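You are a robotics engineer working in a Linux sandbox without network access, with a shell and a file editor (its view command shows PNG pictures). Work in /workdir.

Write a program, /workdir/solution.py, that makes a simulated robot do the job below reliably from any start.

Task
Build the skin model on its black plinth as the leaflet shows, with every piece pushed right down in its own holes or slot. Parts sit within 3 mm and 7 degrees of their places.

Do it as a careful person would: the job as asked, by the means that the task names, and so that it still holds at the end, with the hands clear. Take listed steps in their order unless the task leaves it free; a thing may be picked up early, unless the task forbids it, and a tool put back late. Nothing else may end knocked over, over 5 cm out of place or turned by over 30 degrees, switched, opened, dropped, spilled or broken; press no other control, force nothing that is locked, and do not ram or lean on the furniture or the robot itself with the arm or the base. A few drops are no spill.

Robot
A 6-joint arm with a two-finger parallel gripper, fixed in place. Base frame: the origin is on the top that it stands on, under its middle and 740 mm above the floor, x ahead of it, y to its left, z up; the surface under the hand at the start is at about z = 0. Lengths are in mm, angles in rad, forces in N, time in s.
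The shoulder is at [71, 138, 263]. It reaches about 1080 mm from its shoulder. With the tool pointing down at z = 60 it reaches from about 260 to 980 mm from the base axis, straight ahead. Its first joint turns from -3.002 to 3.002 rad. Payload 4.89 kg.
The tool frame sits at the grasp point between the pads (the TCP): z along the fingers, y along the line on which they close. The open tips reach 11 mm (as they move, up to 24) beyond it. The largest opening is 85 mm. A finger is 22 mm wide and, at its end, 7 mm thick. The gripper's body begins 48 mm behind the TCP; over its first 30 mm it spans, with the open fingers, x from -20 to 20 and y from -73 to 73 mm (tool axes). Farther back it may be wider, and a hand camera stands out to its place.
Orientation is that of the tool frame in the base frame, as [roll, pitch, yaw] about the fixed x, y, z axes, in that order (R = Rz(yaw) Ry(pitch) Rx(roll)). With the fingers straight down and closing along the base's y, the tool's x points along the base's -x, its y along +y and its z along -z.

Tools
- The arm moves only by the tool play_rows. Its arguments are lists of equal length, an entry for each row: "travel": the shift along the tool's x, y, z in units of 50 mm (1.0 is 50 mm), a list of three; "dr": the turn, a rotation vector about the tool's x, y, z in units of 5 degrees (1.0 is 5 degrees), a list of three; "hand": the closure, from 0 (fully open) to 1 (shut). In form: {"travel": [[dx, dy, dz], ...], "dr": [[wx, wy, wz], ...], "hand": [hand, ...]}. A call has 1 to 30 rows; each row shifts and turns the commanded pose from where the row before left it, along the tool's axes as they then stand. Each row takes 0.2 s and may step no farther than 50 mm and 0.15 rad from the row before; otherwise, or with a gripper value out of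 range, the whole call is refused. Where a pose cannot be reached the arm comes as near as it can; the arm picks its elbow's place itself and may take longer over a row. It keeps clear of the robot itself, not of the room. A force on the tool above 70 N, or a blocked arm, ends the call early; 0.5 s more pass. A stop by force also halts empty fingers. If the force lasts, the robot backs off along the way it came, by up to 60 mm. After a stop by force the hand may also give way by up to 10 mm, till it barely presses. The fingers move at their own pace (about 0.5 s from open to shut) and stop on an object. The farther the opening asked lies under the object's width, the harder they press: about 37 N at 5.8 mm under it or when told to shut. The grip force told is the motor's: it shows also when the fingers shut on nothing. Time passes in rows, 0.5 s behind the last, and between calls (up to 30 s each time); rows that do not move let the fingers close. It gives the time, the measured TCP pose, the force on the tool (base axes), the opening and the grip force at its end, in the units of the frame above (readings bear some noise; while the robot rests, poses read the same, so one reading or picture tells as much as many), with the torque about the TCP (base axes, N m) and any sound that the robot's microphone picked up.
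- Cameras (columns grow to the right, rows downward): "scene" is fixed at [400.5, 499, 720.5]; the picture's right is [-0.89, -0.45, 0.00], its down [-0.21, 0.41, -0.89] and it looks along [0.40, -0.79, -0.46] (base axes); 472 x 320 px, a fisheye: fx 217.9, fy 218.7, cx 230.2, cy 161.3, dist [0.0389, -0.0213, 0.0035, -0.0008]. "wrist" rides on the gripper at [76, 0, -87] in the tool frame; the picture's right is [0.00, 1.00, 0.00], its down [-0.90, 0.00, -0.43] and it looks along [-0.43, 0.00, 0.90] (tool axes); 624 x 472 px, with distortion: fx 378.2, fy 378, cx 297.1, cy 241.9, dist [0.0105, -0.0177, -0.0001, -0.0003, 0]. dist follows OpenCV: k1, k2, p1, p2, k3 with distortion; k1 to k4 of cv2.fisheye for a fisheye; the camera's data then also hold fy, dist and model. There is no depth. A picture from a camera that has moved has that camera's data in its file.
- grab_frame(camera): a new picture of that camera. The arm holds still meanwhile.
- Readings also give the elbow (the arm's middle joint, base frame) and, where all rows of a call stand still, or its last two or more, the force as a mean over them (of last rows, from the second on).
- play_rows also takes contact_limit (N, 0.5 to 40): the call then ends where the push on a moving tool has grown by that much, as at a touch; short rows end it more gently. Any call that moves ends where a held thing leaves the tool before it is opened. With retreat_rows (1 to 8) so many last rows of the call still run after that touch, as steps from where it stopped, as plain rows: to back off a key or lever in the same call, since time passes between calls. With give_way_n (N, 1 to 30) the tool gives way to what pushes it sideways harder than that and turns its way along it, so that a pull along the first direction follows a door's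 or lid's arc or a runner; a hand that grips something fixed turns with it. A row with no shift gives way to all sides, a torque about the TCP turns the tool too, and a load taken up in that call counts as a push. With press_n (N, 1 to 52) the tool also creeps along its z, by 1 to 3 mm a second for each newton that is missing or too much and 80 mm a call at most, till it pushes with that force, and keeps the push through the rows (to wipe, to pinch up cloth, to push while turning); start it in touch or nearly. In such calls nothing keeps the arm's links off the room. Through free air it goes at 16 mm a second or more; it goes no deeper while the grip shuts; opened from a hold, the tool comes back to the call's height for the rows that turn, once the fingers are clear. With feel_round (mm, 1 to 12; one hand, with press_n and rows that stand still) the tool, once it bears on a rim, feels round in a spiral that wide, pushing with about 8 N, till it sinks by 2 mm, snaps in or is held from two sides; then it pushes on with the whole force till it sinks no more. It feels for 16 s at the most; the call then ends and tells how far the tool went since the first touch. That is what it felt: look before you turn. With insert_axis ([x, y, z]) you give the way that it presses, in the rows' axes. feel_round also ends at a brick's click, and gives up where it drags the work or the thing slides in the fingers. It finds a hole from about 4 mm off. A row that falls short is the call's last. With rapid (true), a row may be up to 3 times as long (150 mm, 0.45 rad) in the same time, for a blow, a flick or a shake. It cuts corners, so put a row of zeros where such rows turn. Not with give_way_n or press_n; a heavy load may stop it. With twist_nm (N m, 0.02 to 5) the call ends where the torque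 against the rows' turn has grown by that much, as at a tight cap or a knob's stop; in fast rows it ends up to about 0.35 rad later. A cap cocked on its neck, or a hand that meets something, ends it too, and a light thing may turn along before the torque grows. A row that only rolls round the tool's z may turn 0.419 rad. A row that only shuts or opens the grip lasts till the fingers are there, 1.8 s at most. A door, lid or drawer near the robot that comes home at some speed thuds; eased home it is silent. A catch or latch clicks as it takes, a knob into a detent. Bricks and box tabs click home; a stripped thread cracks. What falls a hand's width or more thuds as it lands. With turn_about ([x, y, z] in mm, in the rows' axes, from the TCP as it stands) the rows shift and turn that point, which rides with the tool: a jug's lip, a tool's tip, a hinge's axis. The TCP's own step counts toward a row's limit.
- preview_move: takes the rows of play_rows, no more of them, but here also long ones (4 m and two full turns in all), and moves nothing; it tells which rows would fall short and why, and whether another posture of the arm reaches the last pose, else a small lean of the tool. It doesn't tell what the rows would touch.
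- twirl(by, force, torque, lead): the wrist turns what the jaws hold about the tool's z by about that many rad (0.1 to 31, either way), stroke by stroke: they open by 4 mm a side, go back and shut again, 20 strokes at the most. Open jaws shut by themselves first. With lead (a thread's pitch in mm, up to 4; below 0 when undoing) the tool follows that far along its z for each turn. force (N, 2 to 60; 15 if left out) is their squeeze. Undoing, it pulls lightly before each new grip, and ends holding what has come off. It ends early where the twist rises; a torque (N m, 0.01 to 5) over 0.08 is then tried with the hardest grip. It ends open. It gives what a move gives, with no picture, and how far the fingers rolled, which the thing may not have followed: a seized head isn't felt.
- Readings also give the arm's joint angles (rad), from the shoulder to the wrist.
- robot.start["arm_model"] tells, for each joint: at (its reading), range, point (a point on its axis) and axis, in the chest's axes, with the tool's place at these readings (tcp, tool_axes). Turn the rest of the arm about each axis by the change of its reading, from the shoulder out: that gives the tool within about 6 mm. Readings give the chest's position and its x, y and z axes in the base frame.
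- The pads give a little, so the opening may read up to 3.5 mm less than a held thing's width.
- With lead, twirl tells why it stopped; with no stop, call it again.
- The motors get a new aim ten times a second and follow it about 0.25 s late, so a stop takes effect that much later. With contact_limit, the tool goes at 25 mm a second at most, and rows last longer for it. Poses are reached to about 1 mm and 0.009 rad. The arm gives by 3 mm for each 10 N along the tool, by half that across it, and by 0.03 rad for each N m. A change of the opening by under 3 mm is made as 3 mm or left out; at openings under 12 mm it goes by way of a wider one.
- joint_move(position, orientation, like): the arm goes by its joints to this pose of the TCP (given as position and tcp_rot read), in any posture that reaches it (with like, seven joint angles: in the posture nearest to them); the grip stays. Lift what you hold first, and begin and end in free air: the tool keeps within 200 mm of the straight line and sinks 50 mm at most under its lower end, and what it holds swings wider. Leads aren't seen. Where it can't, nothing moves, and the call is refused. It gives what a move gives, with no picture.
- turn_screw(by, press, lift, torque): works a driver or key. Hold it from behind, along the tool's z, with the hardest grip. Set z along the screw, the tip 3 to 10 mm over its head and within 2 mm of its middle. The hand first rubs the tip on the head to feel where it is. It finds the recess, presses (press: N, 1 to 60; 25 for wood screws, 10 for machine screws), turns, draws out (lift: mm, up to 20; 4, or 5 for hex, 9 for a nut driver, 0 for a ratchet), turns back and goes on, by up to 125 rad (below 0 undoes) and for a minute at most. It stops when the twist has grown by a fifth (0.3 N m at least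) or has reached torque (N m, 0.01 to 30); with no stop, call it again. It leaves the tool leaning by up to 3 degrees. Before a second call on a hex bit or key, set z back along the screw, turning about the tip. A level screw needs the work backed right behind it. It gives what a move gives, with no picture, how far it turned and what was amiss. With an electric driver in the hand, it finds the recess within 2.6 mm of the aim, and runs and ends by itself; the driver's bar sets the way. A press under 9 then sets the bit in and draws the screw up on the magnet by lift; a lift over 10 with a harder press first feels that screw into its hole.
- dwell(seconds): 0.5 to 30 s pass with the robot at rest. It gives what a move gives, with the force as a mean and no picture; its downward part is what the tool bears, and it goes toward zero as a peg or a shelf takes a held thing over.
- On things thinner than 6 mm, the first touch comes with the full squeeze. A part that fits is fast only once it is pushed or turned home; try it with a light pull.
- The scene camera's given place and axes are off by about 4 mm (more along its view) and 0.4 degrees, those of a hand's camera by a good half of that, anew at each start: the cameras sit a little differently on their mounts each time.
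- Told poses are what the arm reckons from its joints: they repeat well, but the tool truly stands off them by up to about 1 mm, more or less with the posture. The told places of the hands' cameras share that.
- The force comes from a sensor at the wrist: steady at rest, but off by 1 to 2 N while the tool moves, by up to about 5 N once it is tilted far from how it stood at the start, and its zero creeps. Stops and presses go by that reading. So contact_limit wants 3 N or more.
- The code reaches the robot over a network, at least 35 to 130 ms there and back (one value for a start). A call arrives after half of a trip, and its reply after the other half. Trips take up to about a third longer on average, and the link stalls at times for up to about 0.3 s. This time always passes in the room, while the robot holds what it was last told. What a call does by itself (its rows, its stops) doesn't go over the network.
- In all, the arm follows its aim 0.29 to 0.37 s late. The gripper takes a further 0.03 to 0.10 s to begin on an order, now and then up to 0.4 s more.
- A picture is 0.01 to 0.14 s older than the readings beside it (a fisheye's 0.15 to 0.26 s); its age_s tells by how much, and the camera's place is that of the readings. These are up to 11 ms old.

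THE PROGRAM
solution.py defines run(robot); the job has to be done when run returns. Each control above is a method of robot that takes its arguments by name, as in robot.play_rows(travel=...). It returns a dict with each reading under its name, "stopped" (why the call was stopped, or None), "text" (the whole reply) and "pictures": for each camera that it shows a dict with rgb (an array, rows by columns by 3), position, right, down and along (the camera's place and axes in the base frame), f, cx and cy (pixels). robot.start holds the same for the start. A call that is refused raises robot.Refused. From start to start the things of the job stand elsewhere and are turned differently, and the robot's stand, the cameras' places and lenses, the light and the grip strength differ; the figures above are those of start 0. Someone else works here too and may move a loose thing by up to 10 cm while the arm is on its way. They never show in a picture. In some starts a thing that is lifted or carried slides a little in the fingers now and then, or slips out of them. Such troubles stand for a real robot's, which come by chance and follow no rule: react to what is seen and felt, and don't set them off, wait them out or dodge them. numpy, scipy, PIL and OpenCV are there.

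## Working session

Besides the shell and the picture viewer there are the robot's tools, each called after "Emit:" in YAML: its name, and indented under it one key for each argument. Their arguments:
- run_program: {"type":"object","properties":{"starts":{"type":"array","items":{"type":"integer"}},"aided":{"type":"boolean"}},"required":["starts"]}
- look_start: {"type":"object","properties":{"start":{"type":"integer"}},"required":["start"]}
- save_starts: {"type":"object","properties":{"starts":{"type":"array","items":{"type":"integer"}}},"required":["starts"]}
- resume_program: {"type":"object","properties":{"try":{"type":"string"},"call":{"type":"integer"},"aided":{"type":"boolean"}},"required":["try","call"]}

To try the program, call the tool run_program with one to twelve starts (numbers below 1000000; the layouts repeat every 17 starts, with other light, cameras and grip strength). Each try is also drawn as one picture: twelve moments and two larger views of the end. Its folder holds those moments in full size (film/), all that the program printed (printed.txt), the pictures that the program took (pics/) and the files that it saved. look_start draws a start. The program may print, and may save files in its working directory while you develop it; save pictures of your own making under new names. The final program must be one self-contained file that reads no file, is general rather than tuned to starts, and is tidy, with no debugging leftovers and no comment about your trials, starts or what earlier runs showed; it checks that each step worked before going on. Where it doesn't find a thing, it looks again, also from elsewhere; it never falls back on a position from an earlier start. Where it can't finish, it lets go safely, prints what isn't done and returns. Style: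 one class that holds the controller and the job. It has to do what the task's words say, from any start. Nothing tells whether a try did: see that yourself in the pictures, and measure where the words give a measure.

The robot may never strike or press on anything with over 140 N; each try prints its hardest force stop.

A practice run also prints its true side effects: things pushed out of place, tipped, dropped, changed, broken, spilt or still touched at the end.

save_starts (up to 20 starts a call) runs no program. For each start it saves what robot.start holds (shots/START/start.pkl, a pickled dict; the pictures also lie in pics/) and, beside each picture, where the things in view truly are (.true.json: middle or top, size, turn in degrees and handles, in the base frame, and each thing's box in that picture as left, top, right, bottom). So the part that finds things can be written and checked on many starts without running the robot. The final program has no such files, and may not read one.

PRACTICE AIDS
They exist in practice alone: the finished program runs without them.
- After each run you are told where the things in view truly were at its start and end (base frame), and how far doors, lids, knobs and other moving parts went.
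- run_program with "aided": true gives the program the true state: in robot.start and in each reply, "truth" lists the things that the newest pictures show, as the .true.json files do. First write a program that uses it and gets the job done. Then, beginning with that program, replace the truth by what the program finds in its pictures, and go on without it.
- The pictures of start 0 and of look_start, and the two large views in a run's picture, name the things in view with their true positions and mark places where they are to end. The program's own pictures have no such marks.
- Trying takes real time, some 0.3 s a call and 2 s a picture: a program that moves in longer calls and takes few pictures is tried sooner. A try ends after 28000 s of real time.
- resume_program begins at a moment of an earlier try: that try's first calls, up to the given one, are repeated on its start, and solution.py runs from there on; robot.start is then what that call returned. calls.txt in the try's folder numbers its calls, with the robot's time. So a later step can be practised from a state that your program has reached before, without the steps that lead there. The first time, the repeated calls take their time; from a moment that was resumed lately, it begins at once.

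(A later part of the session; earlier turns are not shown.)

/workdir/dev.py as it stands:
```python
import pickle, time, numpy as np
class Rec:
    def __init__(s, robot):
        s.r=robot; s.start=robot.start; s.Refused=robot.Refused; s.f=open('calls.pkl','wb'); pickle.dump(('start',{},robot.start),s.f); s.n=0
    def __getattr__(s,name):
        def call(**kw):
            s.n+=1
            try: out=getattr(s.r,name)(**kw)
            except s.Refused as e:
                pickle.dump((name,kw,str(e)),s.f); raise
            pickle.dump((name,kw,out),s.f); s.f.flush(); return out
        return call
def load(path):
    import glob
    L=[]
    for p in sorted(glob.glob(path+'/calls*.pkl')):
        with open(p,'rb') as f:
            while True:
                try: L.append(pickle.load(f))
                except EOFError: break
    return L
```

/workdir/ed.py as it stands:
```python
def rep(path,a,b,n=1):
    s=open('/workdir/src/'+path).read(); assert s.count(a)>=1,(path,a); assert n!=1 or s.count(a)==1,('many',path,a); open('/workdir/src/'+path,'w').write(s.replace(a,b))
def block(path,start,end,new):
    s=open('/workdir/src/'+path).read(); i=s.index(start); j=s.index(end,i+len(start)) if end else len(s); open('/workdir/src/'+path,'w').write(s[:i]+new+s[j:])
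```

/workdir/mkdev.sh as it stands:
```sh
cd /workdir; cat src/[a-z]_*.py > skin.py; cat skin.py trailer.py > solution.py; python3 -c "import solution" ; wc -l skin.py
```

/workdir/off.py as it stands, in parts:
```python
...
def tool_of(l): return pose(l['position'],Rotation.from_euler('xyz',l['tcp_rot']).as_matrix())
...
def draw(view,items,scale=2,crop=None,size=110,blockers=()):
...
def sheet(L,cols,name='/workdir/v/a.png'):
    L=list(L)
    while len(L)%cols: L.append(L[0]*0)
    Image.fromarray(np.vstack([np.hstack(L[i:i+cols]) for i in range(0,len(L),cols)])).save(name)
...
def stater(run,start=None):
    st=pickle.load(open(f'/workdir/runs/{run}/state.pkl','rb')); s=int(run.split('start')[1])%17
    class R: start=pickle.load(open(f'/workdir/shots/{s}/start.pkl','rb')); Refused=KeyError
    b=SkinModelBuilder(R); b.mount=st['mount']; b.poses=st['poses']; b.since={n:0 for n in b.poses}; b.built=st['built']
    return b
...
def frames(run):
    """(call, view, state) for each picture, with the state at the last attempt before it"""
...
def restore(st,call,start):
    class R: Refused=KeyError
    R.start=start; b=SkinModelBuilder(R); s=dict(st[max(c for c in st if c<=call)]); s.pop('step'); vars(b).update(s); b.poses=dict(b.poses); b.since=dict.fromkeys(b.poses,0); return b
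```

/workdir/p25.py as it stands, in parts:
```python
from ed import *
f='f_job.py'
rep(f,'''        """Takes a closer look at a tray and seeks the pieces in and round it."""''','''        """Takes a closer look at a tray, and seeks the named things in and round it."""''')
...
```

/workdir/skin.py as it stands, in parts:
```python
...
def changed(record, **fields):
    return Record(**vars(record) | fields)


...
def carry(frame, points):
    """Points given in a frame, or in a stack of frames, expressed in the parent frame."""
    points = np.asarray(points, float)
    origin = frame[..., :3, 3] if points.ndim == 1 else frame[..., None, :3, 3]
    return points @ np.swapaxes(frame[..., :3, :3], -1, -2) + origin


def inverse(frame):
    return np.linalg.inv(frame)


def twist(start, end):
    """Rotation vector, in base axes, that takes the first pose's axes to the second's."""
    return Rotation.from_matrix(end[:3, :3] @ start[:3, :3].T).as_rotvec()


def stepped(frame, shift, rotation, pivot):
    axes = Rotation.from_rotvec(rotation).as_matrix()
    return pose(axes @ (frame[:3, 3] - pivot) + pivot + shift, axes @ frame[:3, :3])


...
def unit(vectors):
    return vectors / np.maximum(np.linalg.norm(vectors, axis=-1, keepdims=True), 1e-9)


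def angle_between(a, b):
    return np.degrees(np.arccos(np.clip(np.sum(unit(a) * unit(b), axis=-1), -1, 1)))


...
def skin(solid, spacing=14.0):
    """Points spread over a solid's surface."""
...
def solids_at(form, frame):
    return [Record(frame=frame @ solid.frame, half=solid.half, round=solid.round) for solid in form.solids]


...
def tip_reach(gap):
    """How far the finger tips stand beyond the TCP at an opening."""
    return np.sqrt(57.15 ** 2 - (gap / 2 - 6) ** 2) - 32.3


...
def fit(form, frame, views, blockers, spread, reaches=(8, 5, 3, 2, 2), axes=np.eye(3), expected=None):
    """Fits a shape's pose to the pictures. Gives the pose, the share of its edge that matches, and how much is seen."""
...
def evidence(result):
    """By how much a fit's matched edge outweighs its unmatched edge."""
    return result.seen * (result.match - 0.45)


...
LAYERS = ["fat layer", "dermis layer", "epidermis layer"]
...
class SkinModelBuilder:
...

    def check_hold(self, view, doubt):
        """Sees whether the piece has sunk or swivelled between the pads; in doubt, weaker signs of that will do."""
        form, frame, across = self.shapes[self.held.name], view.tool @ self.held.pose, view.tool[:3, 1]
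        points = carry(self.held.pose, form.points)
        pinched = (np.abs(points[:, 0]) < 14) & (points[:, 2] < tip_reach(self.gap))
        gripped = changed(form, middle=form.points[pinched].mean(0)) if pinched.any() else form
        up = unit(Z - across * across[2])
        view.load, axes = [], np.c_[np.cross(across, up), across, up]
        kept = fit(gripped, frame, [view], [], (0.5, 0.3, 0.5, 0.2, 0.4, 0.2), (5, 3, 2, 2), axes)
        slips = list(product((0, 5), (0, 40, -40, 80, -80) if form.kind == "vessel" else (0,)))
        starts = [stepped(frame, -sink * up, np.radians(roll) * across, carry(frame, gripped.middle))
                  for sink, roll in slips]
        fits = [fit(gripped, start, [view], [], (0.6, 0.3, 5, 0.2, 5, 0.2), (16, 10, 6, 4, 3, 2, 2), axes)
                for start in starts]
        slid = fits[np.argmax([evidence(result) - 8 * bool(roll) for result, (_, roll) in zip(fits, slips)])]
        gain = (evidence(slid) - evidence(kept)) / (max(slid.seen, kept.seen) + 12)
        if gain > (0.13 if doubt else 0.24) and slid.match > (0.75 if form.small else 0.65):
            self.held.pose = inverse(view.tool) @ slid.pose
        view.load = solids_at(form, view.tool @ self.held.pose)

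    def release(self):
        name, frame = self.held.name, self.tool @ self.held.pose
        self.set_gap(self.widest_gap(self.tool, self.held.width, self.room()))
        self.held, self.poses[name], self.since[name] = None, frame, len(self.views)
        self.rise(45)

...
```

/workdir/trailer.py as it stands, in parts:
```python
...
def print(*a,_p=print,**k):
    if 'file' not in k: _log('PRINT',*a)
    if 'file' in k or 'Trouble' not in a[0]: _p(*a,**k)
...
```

```bash
cd /workdir && cp -r src src_025 && cat lg.sh && sh lg.sh 025_start1003 60 330 190 | head -90
```

```text
# lg.sh run from to
awk -v a=$2 -v b=$3 '{n=substr($1,2)+0} n>=a && n<=b' runs/$1/dev.txt | sed -E 's/foot\(tool\).*m\[([0-9.]+)\] n\[[ 0-9]+\] m\[([0-9.]+)\] n\[[ 0-9]+\]/ k\1 s\2/; s/ +/ /g; s/the force on the tool//; s/ t=[0-9.]+ real.*//' | cut -c1-${4:-175}
[62] confirm fat layer True v26 [ 299.7 -179.3 19.3] yaw 44.8 tilt 0.0 d[ 0.16 0.11 -0.19] r[-0.05 -0.05 -0.05] m[0.95 0.94 0.92 0.8 ] n[152 147 90 121] 
[65] confirm fat layer True v27 [ 299.8 -179.2 19.3] yaw 44.8 tilt 0.0 d[ 0.15 0.01 -0.03] r[ 0. -0. -0.06] m[0.9 0.91 0.77 0.95] n[135 90 121 152] 
[66] settle [ 0.12 0.34 -0.11] [-0.06 -0.06 -0.23] 
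[68] lower left 0.3 F [ 0.4 -0.2 0.1] 
[69] grasp fat layer gap 55.9 lean 20 cost 3.8 tool [-25.6 0. 37.9] yaw 180.0 tilt 160.0 (10s)
[71] weigh 3.05 over -0.21 
[73] weigh 2.69 over -0.57 
[75] check_hold fat layer -> v28 gap 55.9 k 0.66 s 0.75 
[75] confirm plinth True v28 [615.5 30.9 48.9] yaw -47.6 tilt 0.0 d[ 0.11 0.21 -0.2 ] r[0.01 0. 0.06] m[0.96] n[133] 
[78] settle [-0.04 0.07 0.54] [-0.12 -0.05 0.04] (4s)
[79] weigh 2.26 over -1.00 
[80] rows {'contact_limit': 14.0} z 103.1 F [0.7, -0.7, -2.0] gap 55.9 | row 13:  changed b [ -0.7 -0.7 -39. ]
[80] lower left 49.5 F [ 0.7 -0.7 -2. ] (5s)
[81] rows {'press_n': 12, 'feel_round': 4} z 52.7 F [5.5, 2.4, 4.6] gap 55.9 | [ -8.6 -6.9 -50.4]
[84] weigh 2.55 over 0.29 
[86] weigh 2.15 over -0.11 
[88] check_hold fat layer -> v29 gap 55.9 k 0.67 s 0.77 
[88] confirm plinth False v29 [615.5 30.9 48.9] yaw -47.6 tilt 0.0 d[-0. -0. -0.] r[-0. -0. -0.] m[0.38] n[116] 
[92] confirm plinth True v31 [611.6 26.4 49.5] yaw -47.0 tilt 0.0 d[ 0.63 -5.9 0.54] r[-0.01 -0. 0.63] m[0.12 0.61] n[ 27 110] 
[94] check_hold fat layer -> v32 gap 55.9 k 0.70 s 0.76 
[94] confirm plinth False v32 [611.6 26.4 49.5] yaw -47.0 tilt 0.0 d[0. 0. 0.] r[-0. 0. -0.] m[0.44] n[110] 
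[97] settle [ 0.14 -0.38 -0.1 ] [-0.28 0.3 0.24] (4s)
[98] weigh 2.29 over 0.03 
[99] rows {'contact_limit': 14.0} z 132.7 F [0.0, -0.2, -2.3] gap 55.9 | row 6:  changed by [ 0.5 -0.6 -9.3]
[99] lower left 78.6 F [ 0. -0.2 -2.3] 
[100] rows {'press_n': 12, 'feel_round': 4} z 126.7 F [5.4, -5.2, 4.7] gap 55.9 | [ 3.4 -2. -6. ]
[103] weigh 1.99 over -0.30 
[105] weigh 2.25 over -0.04 
[107] check_hold fat layer -> v33 gap 55.9 k 0.04 s 0.05 
[107] confirm plinth False v33 [611.6 26.4 49.5] yaw -47.0 tilt 0.0 d[0. 0. 0.] r[-0. 0. -0.] m[0.33] n[134] 
[111] confirm plinth False v35 [611.6 26.4 49.5] yaw -47.0 tilt 0.0 d[0. 0. 0.] r[-0. 0. -0.] m[0.16 0.23] n[ 28 106] 
[117] search plinth False best 0.34 
[122] search plinth False best 0.15 
[128] search plinth False best 0.19 
[134] search plinth False best 0.43 
[140] search plinth False best 0.15 
[146] search plinth False best 0.45 
[152] search plinth False best 0.40 
[158] search plinth True [661.6 -29.8 49.3] yaw -43.9 tilt 0.0 best 0.53 
[162] confirm plinth False v61 [661.6 -29.8 49.3] yaw -43.9 tilt 0.0 d[-0. 0. 0.] r[ 0. -0. 0.] m[0.03 0.16] n[ 30 122] 
[168] search plinth False best 0.17 
[173] search plinth False best 0.16 
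[180] search plinth False best 0.26 
[186] search plinth False best 0.28 
[192] search plinth True [604.3 25.7 49.3] yaw -43.7 tilt 0.0 best 0.52 
[196] confirm plinth False v78 [604.3 25.7 49.3] yaw -43.7 tilt 0.0 d[0. 0. 0.] r[-0. 0. 0.] m[0.32 0.25] n[ 28 115] 
[202] search plinth False best 0.29 
[207] search plinth False best 0.16 
[213] search plinth False best 0.19 
[219] search plinth False best 0.44 
[220] rows {} z 288.9 F [-0.4, 0.3, -0.5] gap 72.3 | row 16:  passed it [-279. 254.6 4.2]
[221] rows {} z 264.3 F [-1.1, 0.9, 0.8] gap 0.0 | row 7:  passed its [ -1.1 -1.3 -24.6]
[221] PRINT Trouble: the fat layer slipped out of the fingers.
[228] search fat layer False best 0.50 (4s)
[233] search fat layer False best 0.35 (4s)
[239] search fat layer True [634.5 238.8 31.6] yaw 24.7 tilt 172.6 best 0.96 (5s)
[243] confirm fat layer True v101 [634.3 239. 31.6] yaw 24.7 tilt 172.6 d[-0.1 -0.18 0.04] r[0.35 0.04 0. ] m[0.94 0.97 0.91 0.98] n[147 121 120 85] 
[246] confirm fat layer True v102 [634.2 239.2 31.5] yaw 24.7 tilt 172.5 d[-0.03 -0.1 0.07] r[0.72 0.04 0.03] m[0.96 0.98 0.94 0.9 ] n[104 121 145 120] 
[248] settle [ 0.54 -0.02 0.17] [0.02 0.22 0.35] 
[250] lower left 0.1 F [ 0. -0.1 0.1] 
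[251] grasp fat layer gap 55.9 lean 13 cost 13.1 tool [-34.6 -0. -10.8] yaw 0.0 tilt 20.0 (11s)
[253] weigh 3.06 over -0.13 (3s)
[255] weigh 2.62 over -0.57 
[258] check_hold fat layer -> v103 gap 55.9 k 0.40 s 1.00 
[260] settle [-0.51 -0.08 -0.85] [ 0.09 -0.09 0.16] 
[261] rows {'contact_limit': 3.5} z 93.0 F [-0.4, -0.3, 0.9] gap 55.9 | row 4:  changed by [ 0.1 0.4 -6. ]
[261] lower left 6.2 F [-0.4 -0.3 0.9] 
[263] release fat layer d[ -75.91 -334.52 113.63] r[-70.08 -68.56 -70.29] (4s)
[267] confirm fat layer True v105 [ 344.1 -136.9 128.8] yaw 62.6 tilt 90.0 d[-2.69 -0.54 1.27] r[-0.48 -0.17 -0.01] m[0.73 0.87] n[140 150] 
[270] confirm fat layer True v106 [ 344.2 -137.1 129. ] yaw 102.0 tilt 90.0 d[ 0.16 0.13 -0.09] r[-0.44 -0.01 -0.02] m[0.99 0.89 0.71] n[ 42 140 140] 
[271] settle [0.02 0. 0.13] [-0.14 0.08 -0.1 ] 
[273] rows {'contact_limit': 5.0} z 115.8 F [-0.1, 0.2, 0.4] gap 72.0 | row 7: the arm was blocked (forearm on [ 2.7 0.2 -3.7]
[273] lower left 26.5 F [-0.1 0.2 0.4] (4s)
[281] confirm fat layer True v109 [ 344.2 -136.9 129.2] yaw 119.7 tilt 90.0 d[ 0.2 -0.12 0.18] r[ 0.16 0. -0.03] m[0.93 0.88 0.87 0.96] n[155 157 90 42] 
[281] confirm dermis layer True v109 [ 357.9 -237.4 24.1] yaw 44.8 tilt 0.0 d[ 0.3 0.33 -0.25] r[ 0.02 -0.04 -0.09] m[0.92 0.78 0.89 0.83 0.94 0.87] n[170 190 140 147 183 144] 
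[281] confirm epidermis layer True v109 [ 416.5 -296.1 11.3] yaw 44.9 tilt 0.0 d[0.11 0.11 0.05] r[ 0.03 -0.02 -0.13] m[0.93 0. 0.95 0.87 0.91 0.9 ] n[150 0 142 151 168 129] 
[281] PRINT Trouble: the fingers missed the fat layer.
[285] confirm fat layer True v111 [ 344.3 -136.9 129.2] yaw 107.2 tilt 90.0 d[-0. 0.01 0.01] r[ 0.04 -0.01 0. ] m[0.87 0.95 0.96 0.86 0.92] n[130 87 42 90 155] 
[289] confirm fat layer True v112 [ 343.4 -137.6 128.7] yaw 42.4 tilt 90.8 d[-0.27 -0.02 -1.09] r[ 0.27 -0.76 0.08] m[0.77] n[151] 
[290] settle [-0.32 0.16 -0.43] [-0.02 -0.17 -0.24] 
[292] lower left 0.5 F [0. 0.4 0.1] 
[293] grasp fat layer gap 55.9 lean 61 cost 4.6 tool [-29.3 0. 28.7] yaw -0.0 tilt 150.0 (12s)
[295] weigh 2.67 over -0.23 
[297] weigh 2.85 over -0.05 
[300] check_hold fat layer -> v113 gap 55.9 k 0.07 s 0.34 
[300] confirm plinth False v113 [604.3 25.7 49.3] yaw -43.7 tilt 0.0 d[0. 0. 0.] r[-0. 0. 0.] m[0.] n[0] 
[304] confirm plinth True v115 [605.6 24.4 49.5] yaw -43.9 tilt 0.0 d[1.88 0.01 0.15] r[ 0. -0.01 -0.22] m[0. 0.96] n[ 0 16] 
[306] check_hold fat layer -> v116 gap 55.9 k 0.06 s 0.22 
[306] confirm plinth False v116 [605.6 24.4 49.5] yaw -43.9 tilt 0.0 d[ 0. -0. -0.] r[-0. 0. -0.] m[0.] n[0] 
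[308] settle [ 0.12 0.22 -0.21] [ 0.34 -0.05 0. ] 
```

```bash
cd /workdir && cat t36.py; tail -25 o36_after.txt; cat hookdrop.py; cat mkhook.py
```

```text
from off import *
import sys,skin
cases=pickle.load(open('holds.pkl','rb')); b=stater('018_start1'); F=[]; f0=skin.fit
def f1(*a,**k): F.append(f0(*a,**k)); return F[-1]
skin.fit=f1
for run,c,n,held,v,t in cases:
    b.held=Record(name=n,pose=held.copy()); form=b.shapes[n]; F.clear(); b.check_hold(v,len(sys.argv)>1); k,s=F[0],max(F[1:],key=evidence)
    e0,e1=[carry(v.tool@h,form.middle)-t['centre'] for h in (held,b.held.pose)]; t0,t1=[angle_between((v.tool@h)[:3,2],Z) for h in (held,b.held.pose)]; tt=t['tilt']
    if np.linalg.norm(e0-e1)>.01 or np.linalg.norm(e0)>2.6 or abs(t0-tt)>6 or k.match<.5: print(run,c,n,np.round(e0,1),'->',np.round(e1,1) if np.linalg.norm(e0-e1)>.01 else '=',f"tilt {t0:.0f}->{t1:.0f}/{tt} k{k.match:.2f} n{k.seen:.0f} s{s.match:.2f} n{s.seen:.0f}")
    if (run,c) in (('26',529),('4',443)):
        print(np.round(sample(cv2.cvtColor(smooth(v),cv2.COLOR_RGB2HSV),project(v,carry(v.tool@held,[(x,y,z) for y in (-3,3) for x,z in ((15,30),(15,17),(0,3),(15,10))]))[None])[0],2).tolist())
    v.maps.clear()
13 438 epidermis tab [ 0.1 -0.2  3.5] -> [-0.2 -0.1  1.2] tilt 1->2/1 k0.53 n77 s0.96 n77
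14 374 epidermis tab [0.5 0.5 4.5] -> [ 0.2  0.7 -0.4] tilt 0->1/1 k0.22 n81 s0.92 n83
15 142 artery [-0.2 -7.  -0.7] -> [-0.3  0.3  1.3] tilt 0->36/39 k0.29 n71 s0.95 n100
15 167 artery [-0.3 -5.5 -4.2] -> = tilt 0->0/82 k0.84 n73 s1.00 n66
16 75 dermis layer [1.1 0.2 4.4] -> [ 0.4 -0.6  0.4] tilt 0->5/6 k0.17 n250 s0.69 n246
16 132 artery [ 2.1 -0.2  0.2] -> = tilt 0->0/7 k0.83 n79 s0.99 n75
4 76 dermis layer [-0.  -0.   2.7] -> = tilt 0->0/3 k0.65 n230 s0.67 n233
[[5.389999866485596, 0.8199999928474426, 0.18000000715255737], [11.319999694824219, 0.8999999761581421, 0.20999999344348907], [14.880000114440918, 0.9900000095367432, 0.17000000178813934], [35.06999969482422, 0.550000011920929, 0.7099999785423279], [3.369999885559082, 0.5099999904632568, 0.4399999976158142], [6.309999942779541, 0.7900000214576721, 0.18000000715255737], [4.809999942779541, 0.8299999833106995, 0.2199999988079071], [6.650000095367432, 0.8700000047683716, 0.2199999988079071]]
6 230 mole [-2.3 -0.4 -0.3] -> [-0.7 -0.1 -0.2] tilt 4->18/18 k0.41 n31 s0.87 n31
6 239 mole [-1.6 -0.7 -0.1] -> = tilt 4->4/13 k0.65 n30 s1.00 n29
6 312 nerve ending [-0.1 -0.1 -2.8] -> = tilt 0->0/0 k0.87 n29 s0.94 n29
8 164 vein [-0.5 -0.2  2.5] -> [-0.8  0.2 -0.4] tilt 0->2/2 k0.37 n80 s1.00 n65
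8 171 vein [-1.4  0.5  3.4] -> [ 2.5 -4.8 -4.7] tilt 12->24/4 k0.31 n80 s0.98 n67
8 187 vein [-1.4  0.9  7.3] -> [ 1.8 -3.4 -4.3] tilt 12->22/4 k0.33 n79 s0.98 n69
22 380 second hair [ 0.1  0.1 -0.2] -> = tilt 0->0/0 k0.49 n23 s0.52 n24
22 411 third hair [-0.7  0.1 -2.3] -> [ 1.6 -0.8  1.5] tilt 0->4/0 k0.30 n23 s0.76 n23
24 174 artery [-0.9  0.7 -1.9] -> = tilt 0->0/7 k0.77 n79 s0.98 n77
24 305 oil gland [ 0.  -0.1 -0.8] -> = tilt 0->0/0 k0.43 n32 s0.44 n31
24 433 second hair [-1.3  1.3 -1.9] -> = tilt 1->1/3 k0.67 n37 s0.69 n38
26 396 first hair [ 0.2  0.2 -0.4] -> [-1.5 -0.1  2.3] tilt 0->3/3 k0.46 n39 s0.79 n40
[[354.6099853515625, 0.4000000059604645, 0.699999988079071], [6.0, 0.8199999928474426, 0.15000000596046448], [4.380000114440918, 0.8600000143051147, 0.2199999988079071], [6.050000190734863, 0.8700000047683716, 0.20999999344348907], [3.690000057220459, 0.7900000214576721, 0.20999999344348907], [9.050000190734863, 0.9100000262260437, 0.20000000298023224], [16.579999923706055, 0.9800000190734863, 0.20000000298023224], [34.849998474121094, 0.46000000834465027, 0.8600000143051147]]
27 646 artery [-0.9  3.3 -1.2] -> [ 0.7 -1.3  0.9] tilt 4->33/36 k0.98 n37 s0.96 n88
27 660 artery [-0.1  2.8 -2.2] -> [ 1.1 -1.6 -0. ] tilt 4->35/37 k0.98 n37 s0.96 n89
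27 673 artery [-0.5  3.6 -2.4] -> [ 1.  -1.  -1.1] tilt 4->36/38 k0.93 n37 s0.96 n93
27 686 artery [ 0.4 -5.  -3. ] -> [ 0.9 -0.5 -0.5] tilt 4->37/41 k0.98 n37 s0.94 n95
rng=np.random.default_rng(int(abs(b.tool[0,3])*10)); todo=[n for n in SEATS if rng.random()<(PL if n in LAYERS else PS)]; _log('DROPS',todo)
rec=b.robot; arm=[False]; lu=_B.line_up
class P:
    Refused=rec.Refused
    def grab_frame(s,**k): return rec.grab_frame(**k)
    def play_rows(s,**k):
        n=len(k['hand'])
        if arm[0] and b.held and n>8:
            arm[0]=False; i=int(rng.integers(3,n-1)); h=max(0,1-(b.held.gap+14)/85); todo.remove(b.held.name)
            rec.play_rows(travel=k['travel'][:i+2],dr=k['dr'][:i+2],hand=k['hand'][:i]+[h]*2)
            rec.play_rows(travel=[[0,0,0]]*2,dr=[[0,0,0]]*2,hand=[h]*2)
            out=dict(rec.play_rows(travel=[[0,0,0]]*2,dr=[[0,0,0]]*2,hand=[1]*2)); out['stopped']='injected'; _log('INJECT',b.held.name,i,n,out['position']); return out
        return rec.play_rows(**k)
b.robot=P()
def line_up(d):
    arm[0]=b.held.name in todo
    try: return lu(b,d)
    finally: arm[0]=False
b.line_up=line_up
def assemble():
    for name in SEATS:
        try:
            for _ in range(10):
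                if name not in b.built and not b.held and name not in bad: b.attempt(b.advance,name)
        except LookupError as e: _log('LOOKUP',e)
        if name not in b.built:
            _log('FAILED',name); bad.append(name)
            if name in LAYERS or b.held: raise RuntimeError('stop')
bad=[]; b.assemble=assemble
b.build()
import os,sys
os.system('cd /workdir; sh mkdev.sh')
body=''.join('    '+l for l in open(sys.argv[1]))
open('/workdir/solution.py','a').write(f'\ndef _hook(b):\n{body}\n_HOOK[0]=_hook\n')
```

```bash
cd /workdir && cat > p26.py <<'EOF'
from ed import *
F='f_job.py'
block(F,'    def check_hold(self, view, doubt):','    def release(self):','''    def check_hold(self, view, doubt):
        """Sees whether the piece has sunk or swivelled between the pads; in doubt, weaker signs of that will do."""
        form, frame, across = self.shapes[self.held.name], view.tool @ self.held.pose, view.tool[:3, 1]
        points = carry(self.held.pose, form.points)
        pinched = (np.abs(points[:, 0]) < 14) & (points[:, 2] < tip_reach(self.gap))
        gripped = changed(form, middle=form.points[pinched].mean(0)) if pinched.any() else form
        up = unit(Z - across * across[2])
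        view.load, axes = [], np.c_[np.cross(across, up), across, up]
        kept = fit(gripped, frame, [view], [], (0.5, 0.3, 0.5, 0.2, 0.4, 0.2), (5, 3, 2, 2), axes)
        for rolls in ((0, 40, -40, 80, -80) if form.kind == "vessel" else (0,), range(-64, 65, 8)):
            slips = list(product((0, 5), rolls))
            starts = [stepped(frame, -sink * up, np.radians(roll) * across, carry(frame, gripped.middle))
                      for sink, roll in slips]
            fits = [fit(gripped, start, [view], [], (0.6, 0.3, 5, 0.2, 5, 0.2), (16, 10, 6, 4, 3, 2, 2), axes)
                    for start in starts]
            slid = fits[np.argmax([evidence(result) - 8 * bool(roll) for result, (_, roll) in zip(fits, slips)])]
            if max(slid.match, kept.match) > 0.6:
                break
        gain = (evidence(slid) - evidence(kept)) / (max(slid.seen, kept.seen) + 12)
        if gain > (0.13 if doubt else 0.24) and slid.match > (0.75 if form.small else 0.65):
            self.held.pose = inverse(view.tool) @ slid.pose
        view.load = solids_at(form, view.tool @ self.held.pose)

''')
EOF
python3 p26.py && sh mkdev.sh && python3 t36.py > o36_new.txt; diff o36_after.txt o36_new.txt
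cat > t65.py <<'EOF'
from off import *
import skin,sys
run='025_start1003'
V,st,start=frames(run); L=dev.load('/workdir/runs/'+run)
F=[]; f0=skin.fit
def f1(*a,**k): F.append(f0(*a,**k)); return F[-1]
skin.fit=f1
ims=[]
for gcall,calls in ((69,(75,88,94,107,219)),(293,(300,306))):
    b=restore(st,gcall,start); n='fat layer'; form=b.shapes[n]
    tool=tool_of(L[gcall][2]); hp=inverse(tool)@b.poses[n]
    for c in calls:
        v=[v for v in V if v.call==c][0]; b.gap=v.gap; b.held=Record(name=n,pose=hp.copy()); F.clear(); t=time.time(); b.check_hold(v,False)
        s=max(F[1:],key=evidence)
        D=inverse(hp)@inverse(v.tool)@s.pose
        print(c,f"k {F[0].match:.2f} n{F[0].seen:.0f} s {s.match:.2f} n{s.seen:.0f}",np.round(D[:3,3],1),np.round(np.degrees(twist(np.eye(4),D)),1),'taken',not np.allclose(hp,b.held.pose),round(time.time()-t,1))
        v.load=[]; ims.append(draw(v,[(form,s.pose)],1))
sheet(ims[3:],2)
EOF
rm -f v/a.png; python3 t65.py
```

```text
1725 skin.py
1c1
< 11 226 oil gland [ 0.  -0.7  0.1] -> = tilt 0->0/0 k0.42 n39 s0.48 n38
---
> 11 226 oil gland [ 0.  -0.7  0.1] -> = tilt 0->0/0 k0.42 n39 s0.55 n38
22c22
< 24 305 oil gland [ 0.  -0.1 -0.8] -> = tilt 0->0/0 k0.43 n32 s0.44 n31
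---
> 24 305 oil gland [ 0.  -0.1 -0.8] -> = tilt 0->0/0 k0.43 n32 s0.47 n29
75 k 0.73 n131 s 0.77 n132 [-0.3 -0.  -2.7] [-0.1  3.  -0.4] taken False 0.0
88 k 0.60 n130 s 0.79 n132 [-0.5  0.2 -0.4] [-0.1  2.3 -0.5] taken False 0.0
94 k 0.69 n129 s 0.77 n132 [-0.3 -0.2 -0.4] [-0.1  2.1 -0.5] taken False 0.0
107 k 0.04 n131 s 0.70 n146 [-13.4   0.   -9.1] [ 0.2 29.3 -0.3] taken True 0.4
219 k 0.01 n131 s 0.61 n190 [-22.3  -0.  -16.1] [ 0.2 37.9 -0.5] taken False 0.4
300 k 0.07 n162 s 0.71 n123 [-3.6 -0.2 -4. ] [0.  7.4 0.1] taken True 0.3
306 k 0.07 n161 s 0.72 n122 [-3.6 -0.4 -4. ] [ 0.   7.4 -0.1] taken True 0.3
```

View /workdir/v/a.png

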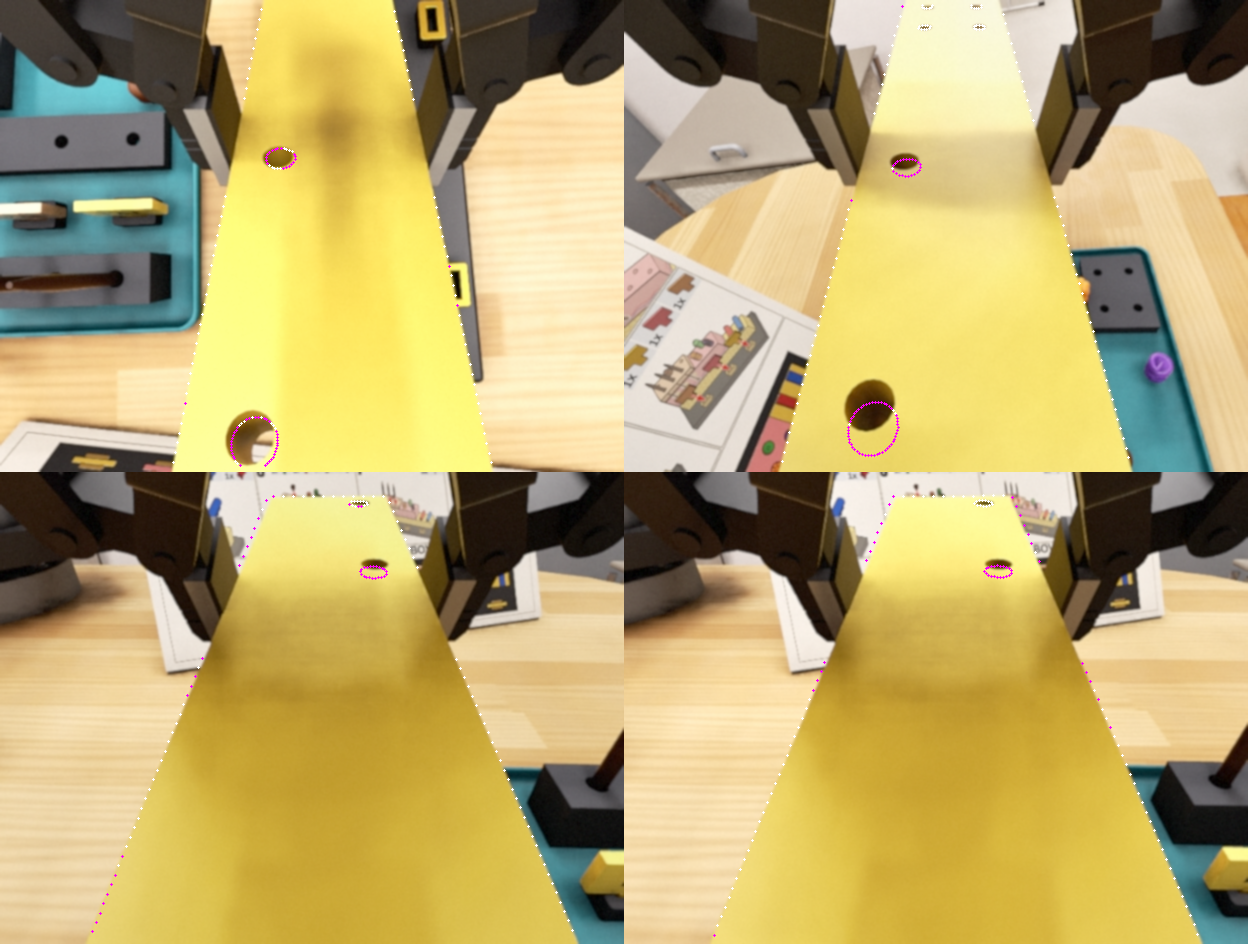

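```bash
cd /workdir && cat > p27.py <<'EOF'
from ed import *
F='f_job.py'
rep(F,'''        for rolls in ((0, 40, -40, 80, -80) if form.kind == "vessel" else (0,), range(-64, 65, 8)):
''','''        likely = (0, 40, -40, 80, -80) if form.kind == "vessel" else (0,)
        for rolls, creep in ((likely, 0.6), (range(-64, 65, 8), 4.0)):
''')
rep(F,"[], (0.6, 0.3, 5, 0.2, 5, 0.2), (16, 10, 6, 4, 3, 2, 2), axes)","[], (creep, 0.3, 5, 0.2, 5, 0.2), (16, 10, 6, 4, 3, 2, 2), axes)")
EOF
python3 p27.py && sh mkdev.sh && python3 t36.py > o36_new.txt; diff o36_after.txt o36_new.txt; rm -f v/a.png; python3 t65.py
```

```text
1726 skin.py
1c1
< 11 226 oil gland [ 0.  -0.7  0.1] -> = tilt 0->0/0 k0.42 n39 s0.48 n38
---
> 11 226 oil gland [ 0.  -0.7  0.1] -> = tilt 0->0/0 k0.42 n39 s0.66 n37
22c22
< 24 305 oil gland [ 0.  -0.1 -0.8] -> = tilt 0->0/0 k0.43 n32 s0.44 n31
---
> 24 305 oil gland [ 0.  -0.1 -0.8] -> = tilt 0->0/0 k0.43 n32 s0.46 n30
75 k 0.73 n131 s 0.77 n132 [-0.3 -0.  -2.7] [-0.1  3.  -0.4] taken False 0.0
88 k 0.60 n130 s 0.79 n132 [-0.5  0.2 -0.4] [-0.1  2.3 -0.5] taken False 0.0
94 k 0.69 n129 s 0.77 n132 [-0.3 -0.2 -0.4] [-0.1  2.1 -0.5] taken False 0.0
107 k 0.04 n131 s 0.71 n152 [-14.1   0.3 -10. ] [ 0.1 31.  -0.4] taken True 0.4
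219 k 0.01 n131 s 0.77 n195 [-20.    0.1 -17.8] [-0.1 38.6 -0.6] taken True 0.4
300 k 0.07 n162 s 0.95 n109 [-12.2   0.   -3.5] [ 0.   6.6 -0.2] taken True 0.3
306 k 0.07 n161 s 0.97 n107 [-11.8  -0.2  -3.6] [-0.   6.7 -0.2] taken True 0.3
```

View /workdir/v/a.png

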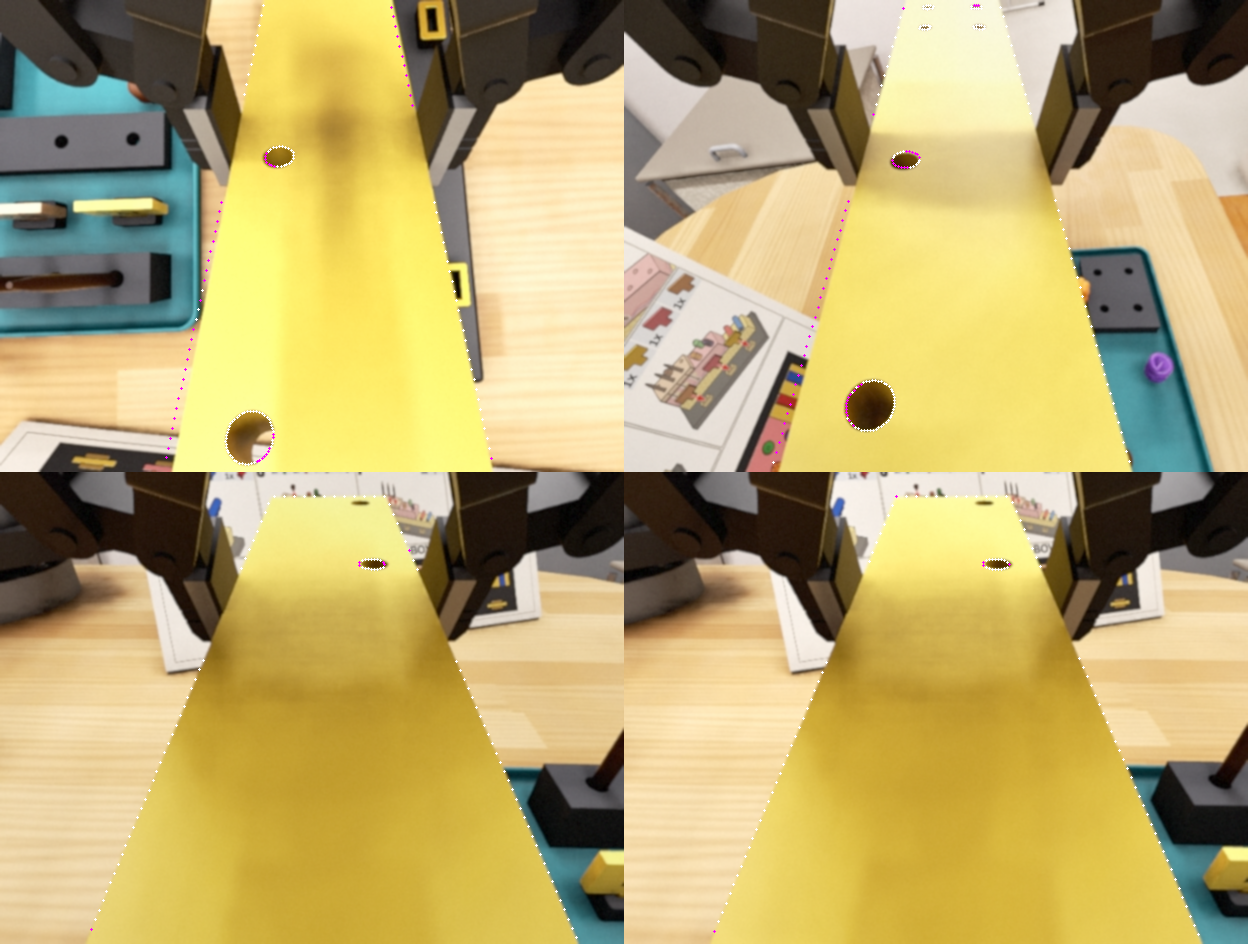

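```bash
cd /workdir && cat > t66.py <<'EOF'
from off import *
import sys,skin
cases=pickle.load(open('holds.pkl','rb')); b=stater('018_start1'); F=[]; f0=skin.fit
def f1(*a,**k): F.append(f0(*a,**k)); return F[-1]
skin.fit=f1
for run,c,n,held,v,t in cases:
    if n not in LAYERS: continue
    b.held=Record(name=n,pose=held.copy()); form=b.shapes[n]; F.clear(); b.gap=v.gap; b.check_hold(v,False); k,s=F[0],max(F[1:],key=evidence)
    e0,e1=[carry(T,form.middle)-t['centre'] for T in (v.tool@held,s.pose)]; t0,t1=[angle_between(T[:3,2],Z) for T in (v.tool@held,s.pose)]
    print(run,c,n[:4],np.round(e0,1),np.round(e1,1),f"tilt {t0:.1f} {t1:.1f}/{t['tilt']} k{k.match:.2f} n{k.seen:.0f} s{s.match:.2f}")
    v.maps.clear()
EOF
python3 t66.py | head -70; grep -h "check_hold .* layer" runs/025_*/dev.txt | sed -E 's/ +/ /g' | cut -c1-100
```

```text
1 64 fat  [ 0.4 -0.2 -0.1] [-0.3 -0.4  0.6] tilt 0.1 0.4/0 k0.80 n121 s0.82
1 88 derm [ 0.1 -0.3 -0.5] [-0.7 -0.9 -0.1] tilt 0.2 0.8/0 k0.71 n240 s0.72
1 114 epid [-0.1 -0.3 -0.6] [-1.2 -0.4  0.3] tilt 0.5 0.6/0 k0.80 n230 s0.82
11 48 fat  [-0.4  0.1  0.2] [-0.4 -0.   0.4] tilt 0.3 0.5/1 k0.78 n100 s0.79
11 73 derm [ 0.2 -0.7 -0.1] [-0.  -1.3  0.7] tilt 0.1 0.2/0 k0.66 n266 s0.68
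11 99 epid [ 0.3 -0.4 -0.2] [ 0.1 -1.1  0. ] tilt 0.2 0.1/0 k0.83 n224 s0.84
12 86 fat  [-0.4  0.   0.6] [-0.1  0.   1. ] tilt 0.1 0.2/0 k0.86 n121 s0.90
12 94 fat  [-0.  -0.6  0.7] [ 0.3 -0.7  1.4] tilt 0.2 0.4/0 k0.87 n120 s0.89
12 121 derm [0.2 0.3 0.2] [ 1.  -0.1  1.3] tilt 0.2 0.3/0 k0.68 n228 s0.71
12 150 epid [0.3 0.8 1.1] [1.2 0.5 1.5] tilt 0.1 0.1/0 k0.77 n221 s0.80
13 66 fat  [ 0.1 -0.6  0.1] [-0.3  0.1  2.5] tilt 0.5 1.2/0 k0.70 n127 s0.69
13 91 derm [-0.3  0.1  0.2] [-1.   0.3  0.3] tilt 0.2 0.9/1 k0.70 n234 s0.73
14 63 fat  [-0.4  0.2  0.3] [-0.9  0.   2.8] tilt 0.2 1.2/0 k0.81 n133 s0.70
14 91 derm [0.  0.2 0.4] [-0.5 -0.4  1. ] tilt 0.3 0.3/0 k0.66 n245 s0.72
14 116 epid [-0.7  0.2  0.1] [-1.1 -0.5  0.1] tilt 0.2 0.3/0 k0.79 n236 s0.80
15 64 fat  [ 0.3  0.1 -0.3] [ 0.5 -0.2  0.5] tilt 0.5 1.1/1 k0.76 n130 s0.78
15 88 derm [-0.1 -0.2 -0.2] [0.7 0.4 0.5] tilt 0.4 1.0/0 k0.68 n240 s0.71
15 115 epid [-0.1  0.2  0.6] [ 1.3 -0.   1.3] tilt 0.2 0.2/0 k0.75 n225 s0.77
16 48 fat  [ 1.2 -0.3  0.4] [ 0.8 -0.3  0.3] tilt 0.2 0.3/1 k0.71 n110 s0.73
16 75 derm [1.1 0.2 4.4] [ 0.4 -0.6  0.4] tilt 0.4 5.1/6 k0.17 n250 s0.69
16 105 epid [ 0.3 -0.4  0. ] [ 0.1 -1.2  0.5] tilt 0.1 0.3/0 k0.81 n226 s0.84
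4 49 fat  [-0.3 -0.4  0. ] [-0.2 -0.8  0.2] tilt 0.5 1.1/0 k0.83 n101 s0.80
4 76 derm [-0.  -0.   2.7] [-0.1 -0.2  0. ] tilt 0.3 1.9/3 k0.65 n230 s0.67
4 103 epid [-0.7 -0.2 -0.6] [-1.3 -0.3  0.2] tilt 0.4 0.2/1 k0.82 n227 s0.85
6 64 fat  [ 0.3 -0.3 -0.6] [ 0.2 -0.2 -0.6] tilt 0.2 0.2/0 k0.95 n117 s0.95
6 89 derm [ 0.8 -0.2 -0.2] [-0.3 -1.1 -0. ] tilt 0.2 0.5/0 k0.69 n263 s0.68
6 126 epid [-0.7  0.4 -0.2] [-1.1 -0.5 -0. ] tilt 0.4 0.5/0 k0.83 n228 s0.84
8 52 fat  [ 0.5 -0.6  0.2] [ 0.6 -0.4  1.3] tilt 0.3 0.2/0 k0.83 n109 s0.85
8 62 fat  [-0.  -0.5 -0.1] [-0.  -0.1  0.8] tilt 0.1 0.8/1 k0.84 n110 s0.89
8 88 derm [ 0.3 -0.2  0. ] [1.2 0.2 1. ] tilt 0.1 0.8/0 k0.72 n210 s0.73
8 113 epid [ 0.3 -0.6  0.6] [0.8 0.4 0.8] tilt 0.1 0.3/0 k0.78 n221 s0.80
19 72 fat  [ 0.6 -0.4 -1. ] [ 1.  -0.5 -1.2] tilt 0.4 0.4/0 k0.88 n101 s0.89
19 101 derm [ 1.  -0.2 -0.6] [ 0.3  0.2 -0.3] tilt 0.3 0.4/0 k0.66 n270 s0.71
19 131 epid [ 0.5 -0.4 -1. ] [ 0.   0.1 -0.3] tilt 0.1 0.3/0 k0.78 n232 s0.79
20 67 fat  [-0.5  0.1  0.6] [0.2 0.1 1.1] tilt 0.1 0.6/0 k0.76 n129 s0.78
20 96 derm [-0.2  0.2  2.5] [ 0.3 -1.2  0.8] tilt 0.1 3.4/3 k0.70 n237 s0.79
20 126 epid [-0.4 -0.   0.6] [-0.9 -0.1  1.5] tilt 0.3 0.5/0 k0.81 n229 s0.85
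22 55 fat  [ 1.2 -0.2 -0.1] [ 0.8 -0.3 -0.1] tilt 0.4 0.4/0 k0.94 n95 s0.94
22 84 derm [ 0.4 -0.  -0. ] [ 0.3 -1.   0.1] tilt 0.4 0.8/1 k0.65 n251 s0.65
22 117 epid [0.7 0.2 1.1] [ 0.5 -0.8  1.3] tilt 0.2 0.7/0 k0.78 n233 s0.79
24 112 derm [ 0.   0.8 -0.1] [-1.3  0.5 -0.1] tilt 0.2 0.3/0 k0.65 n259 s0.67
24 143 epid [-0.   0.5 -1.2] [-1.  -0.1 -0.9] tilt 0.4 0.3/0 k0.77 n243 s0.78
26 69 fat  [ 0.9 -0.7  0.7] [ 0.7 -0.5  0.5] tilt 0.2 0.9/0 k0.75 n130 s0.77
26 101 derm [ 0.4 -0.7  0.6] [0.7 0.5 0.7] tilt 0.1 0.3/0 k0.74 n238 s0.75
26 131 epid [ 0.2  0.6 -0.2] [0.7 1.3 0.3] tilt 0.1 0.1/0 k0.81 n238 s0.82
27 55 fat  [ 1.4 -0.6 -1.6] [ 1.2 -1.  -1.2] tilt 0.3 0.5/1 k0.75 n130 s0.80
27 89 derm [ 1.2 -0.7 -1.6] [ 0.3 -1.4 -1.5] tilt 0.2 0.6/0 k0.71 n234 s0.70
27 171 epid [ 1.4 -0.8 -1.1] [ 0.2 -1.  -1.3] tilt 0.4 0.2/1 k0.83 n231 s0.83
[75] check_hold fat layer -> v28 gap 55.9 k 0.66 s 0.75 
[88] check_hold fat layer -> v29 gap 55.9 k 0.67 s 0.77 
[94] check_hold fat layer -> v32 gap 55.9 k 0.70 s 0.76 
[107] check_hold fat layer -> v33 gap 55.9 k 0.04 s 0.05 
[258] check_hold fat layer -> v103 gap 55.9 k 0.40 s 1.00 
[300] check_hold fat layer -> v113 gap 55.9 k 0.07 s 0.34 
[306] check_hold fat layer -> v116 gap 55.9 k 0.06 s 0.22 
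[318] check_hold fat layer -> v117 gap 55.9 k 0.00 s 0.20 
[324] check_hold fat layer -> v120 gap 55.9 k 0.07 s 0.31 
[338] check_hold fat layer -> v121 gap 55.9 k 0.07 s 0.15 
[344] check_hold fat layer -> v124 gap 55.9 k 0.06 s 0.17 
[356] check_hold fat layer -> v125 gap 56.4 k 0.00 s 0.17 
[392] check_hold fat layer -> v134 gap 55.9 k 0.52 s 0.80 
[426] check_hold dermis layer -> v140 gap 55.9 k 0.67 s 0.73 
[458] check_hold epidermis layer -> v146 gap 55.9 k 0.81 s 0.83 
[76] check_hold fat layer -> v28 gap 56.1 k 0.86 s 0.84 
[106] check_hold dermis layer -> v34 gap 56.1 k 0.71 s 0.69 
[139] check_hold epidermis layer -> v40 gap 56.1 k 0.79 s 0.81 
[78] check_hold fat layer -> v28 gap 56.2 k 0.86 s 0.84 
[109] check_hold dermis layer -> v34 gap 56.2 k 0.65 s 0.66 
[137] check_hold epidermis layer -> v40 gap 56.2 k 0.79 s 0.81 
[77] check_hold fat layer -> v28 gap 56.0 k 0.79 s 0.75 
[106] check_hold dermis layer -> v34 gap 56.0 k 0.70 s 0.74 
[137] check_hold epidermis layer -> v40 gap 56.0 k 0.83 s 0.86 
[89] check_hold fat layer -> v38 gap 56.0 k 0.83 s 0.80 
[120] check_hold dermis layer -> v44 gap 56.0 k 0.68 s 0.70 
[152] check_hold epidermis layer -> v50 gap 56.0 k 0.74 s 0.78 
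[62] check_hold fat layer -> v24 gap 56.1 k 0.29 s 0.73 
[96] check_hold dermis layer -> v30 gap 56.1 k 0.63 s 0.67 
[130] check_hold epidermis layer -> v36 gap 56.1 k 0.48 s 0.84 
[76] check_hold fat layer -> v28 gap 56.0 k 0.96 s 0.96 
[108] check_hold dermis layer -> v34 gap 56.0 k 0.65 s 0.65 
[150] check_hold epidermis layer -> v42 gap 56.0 k 0.80 s 0.82 
[76] check_hold fat layer -> v28 gap 56.0 k 0.82 s 0.85 
[107] check_hold dermis layer -> v34 gap 56.0 k 0.65 s 0.67 
[137] check_hold epidermis layer -> v40 gap 56.0 k 0.77 s 0.80 
```

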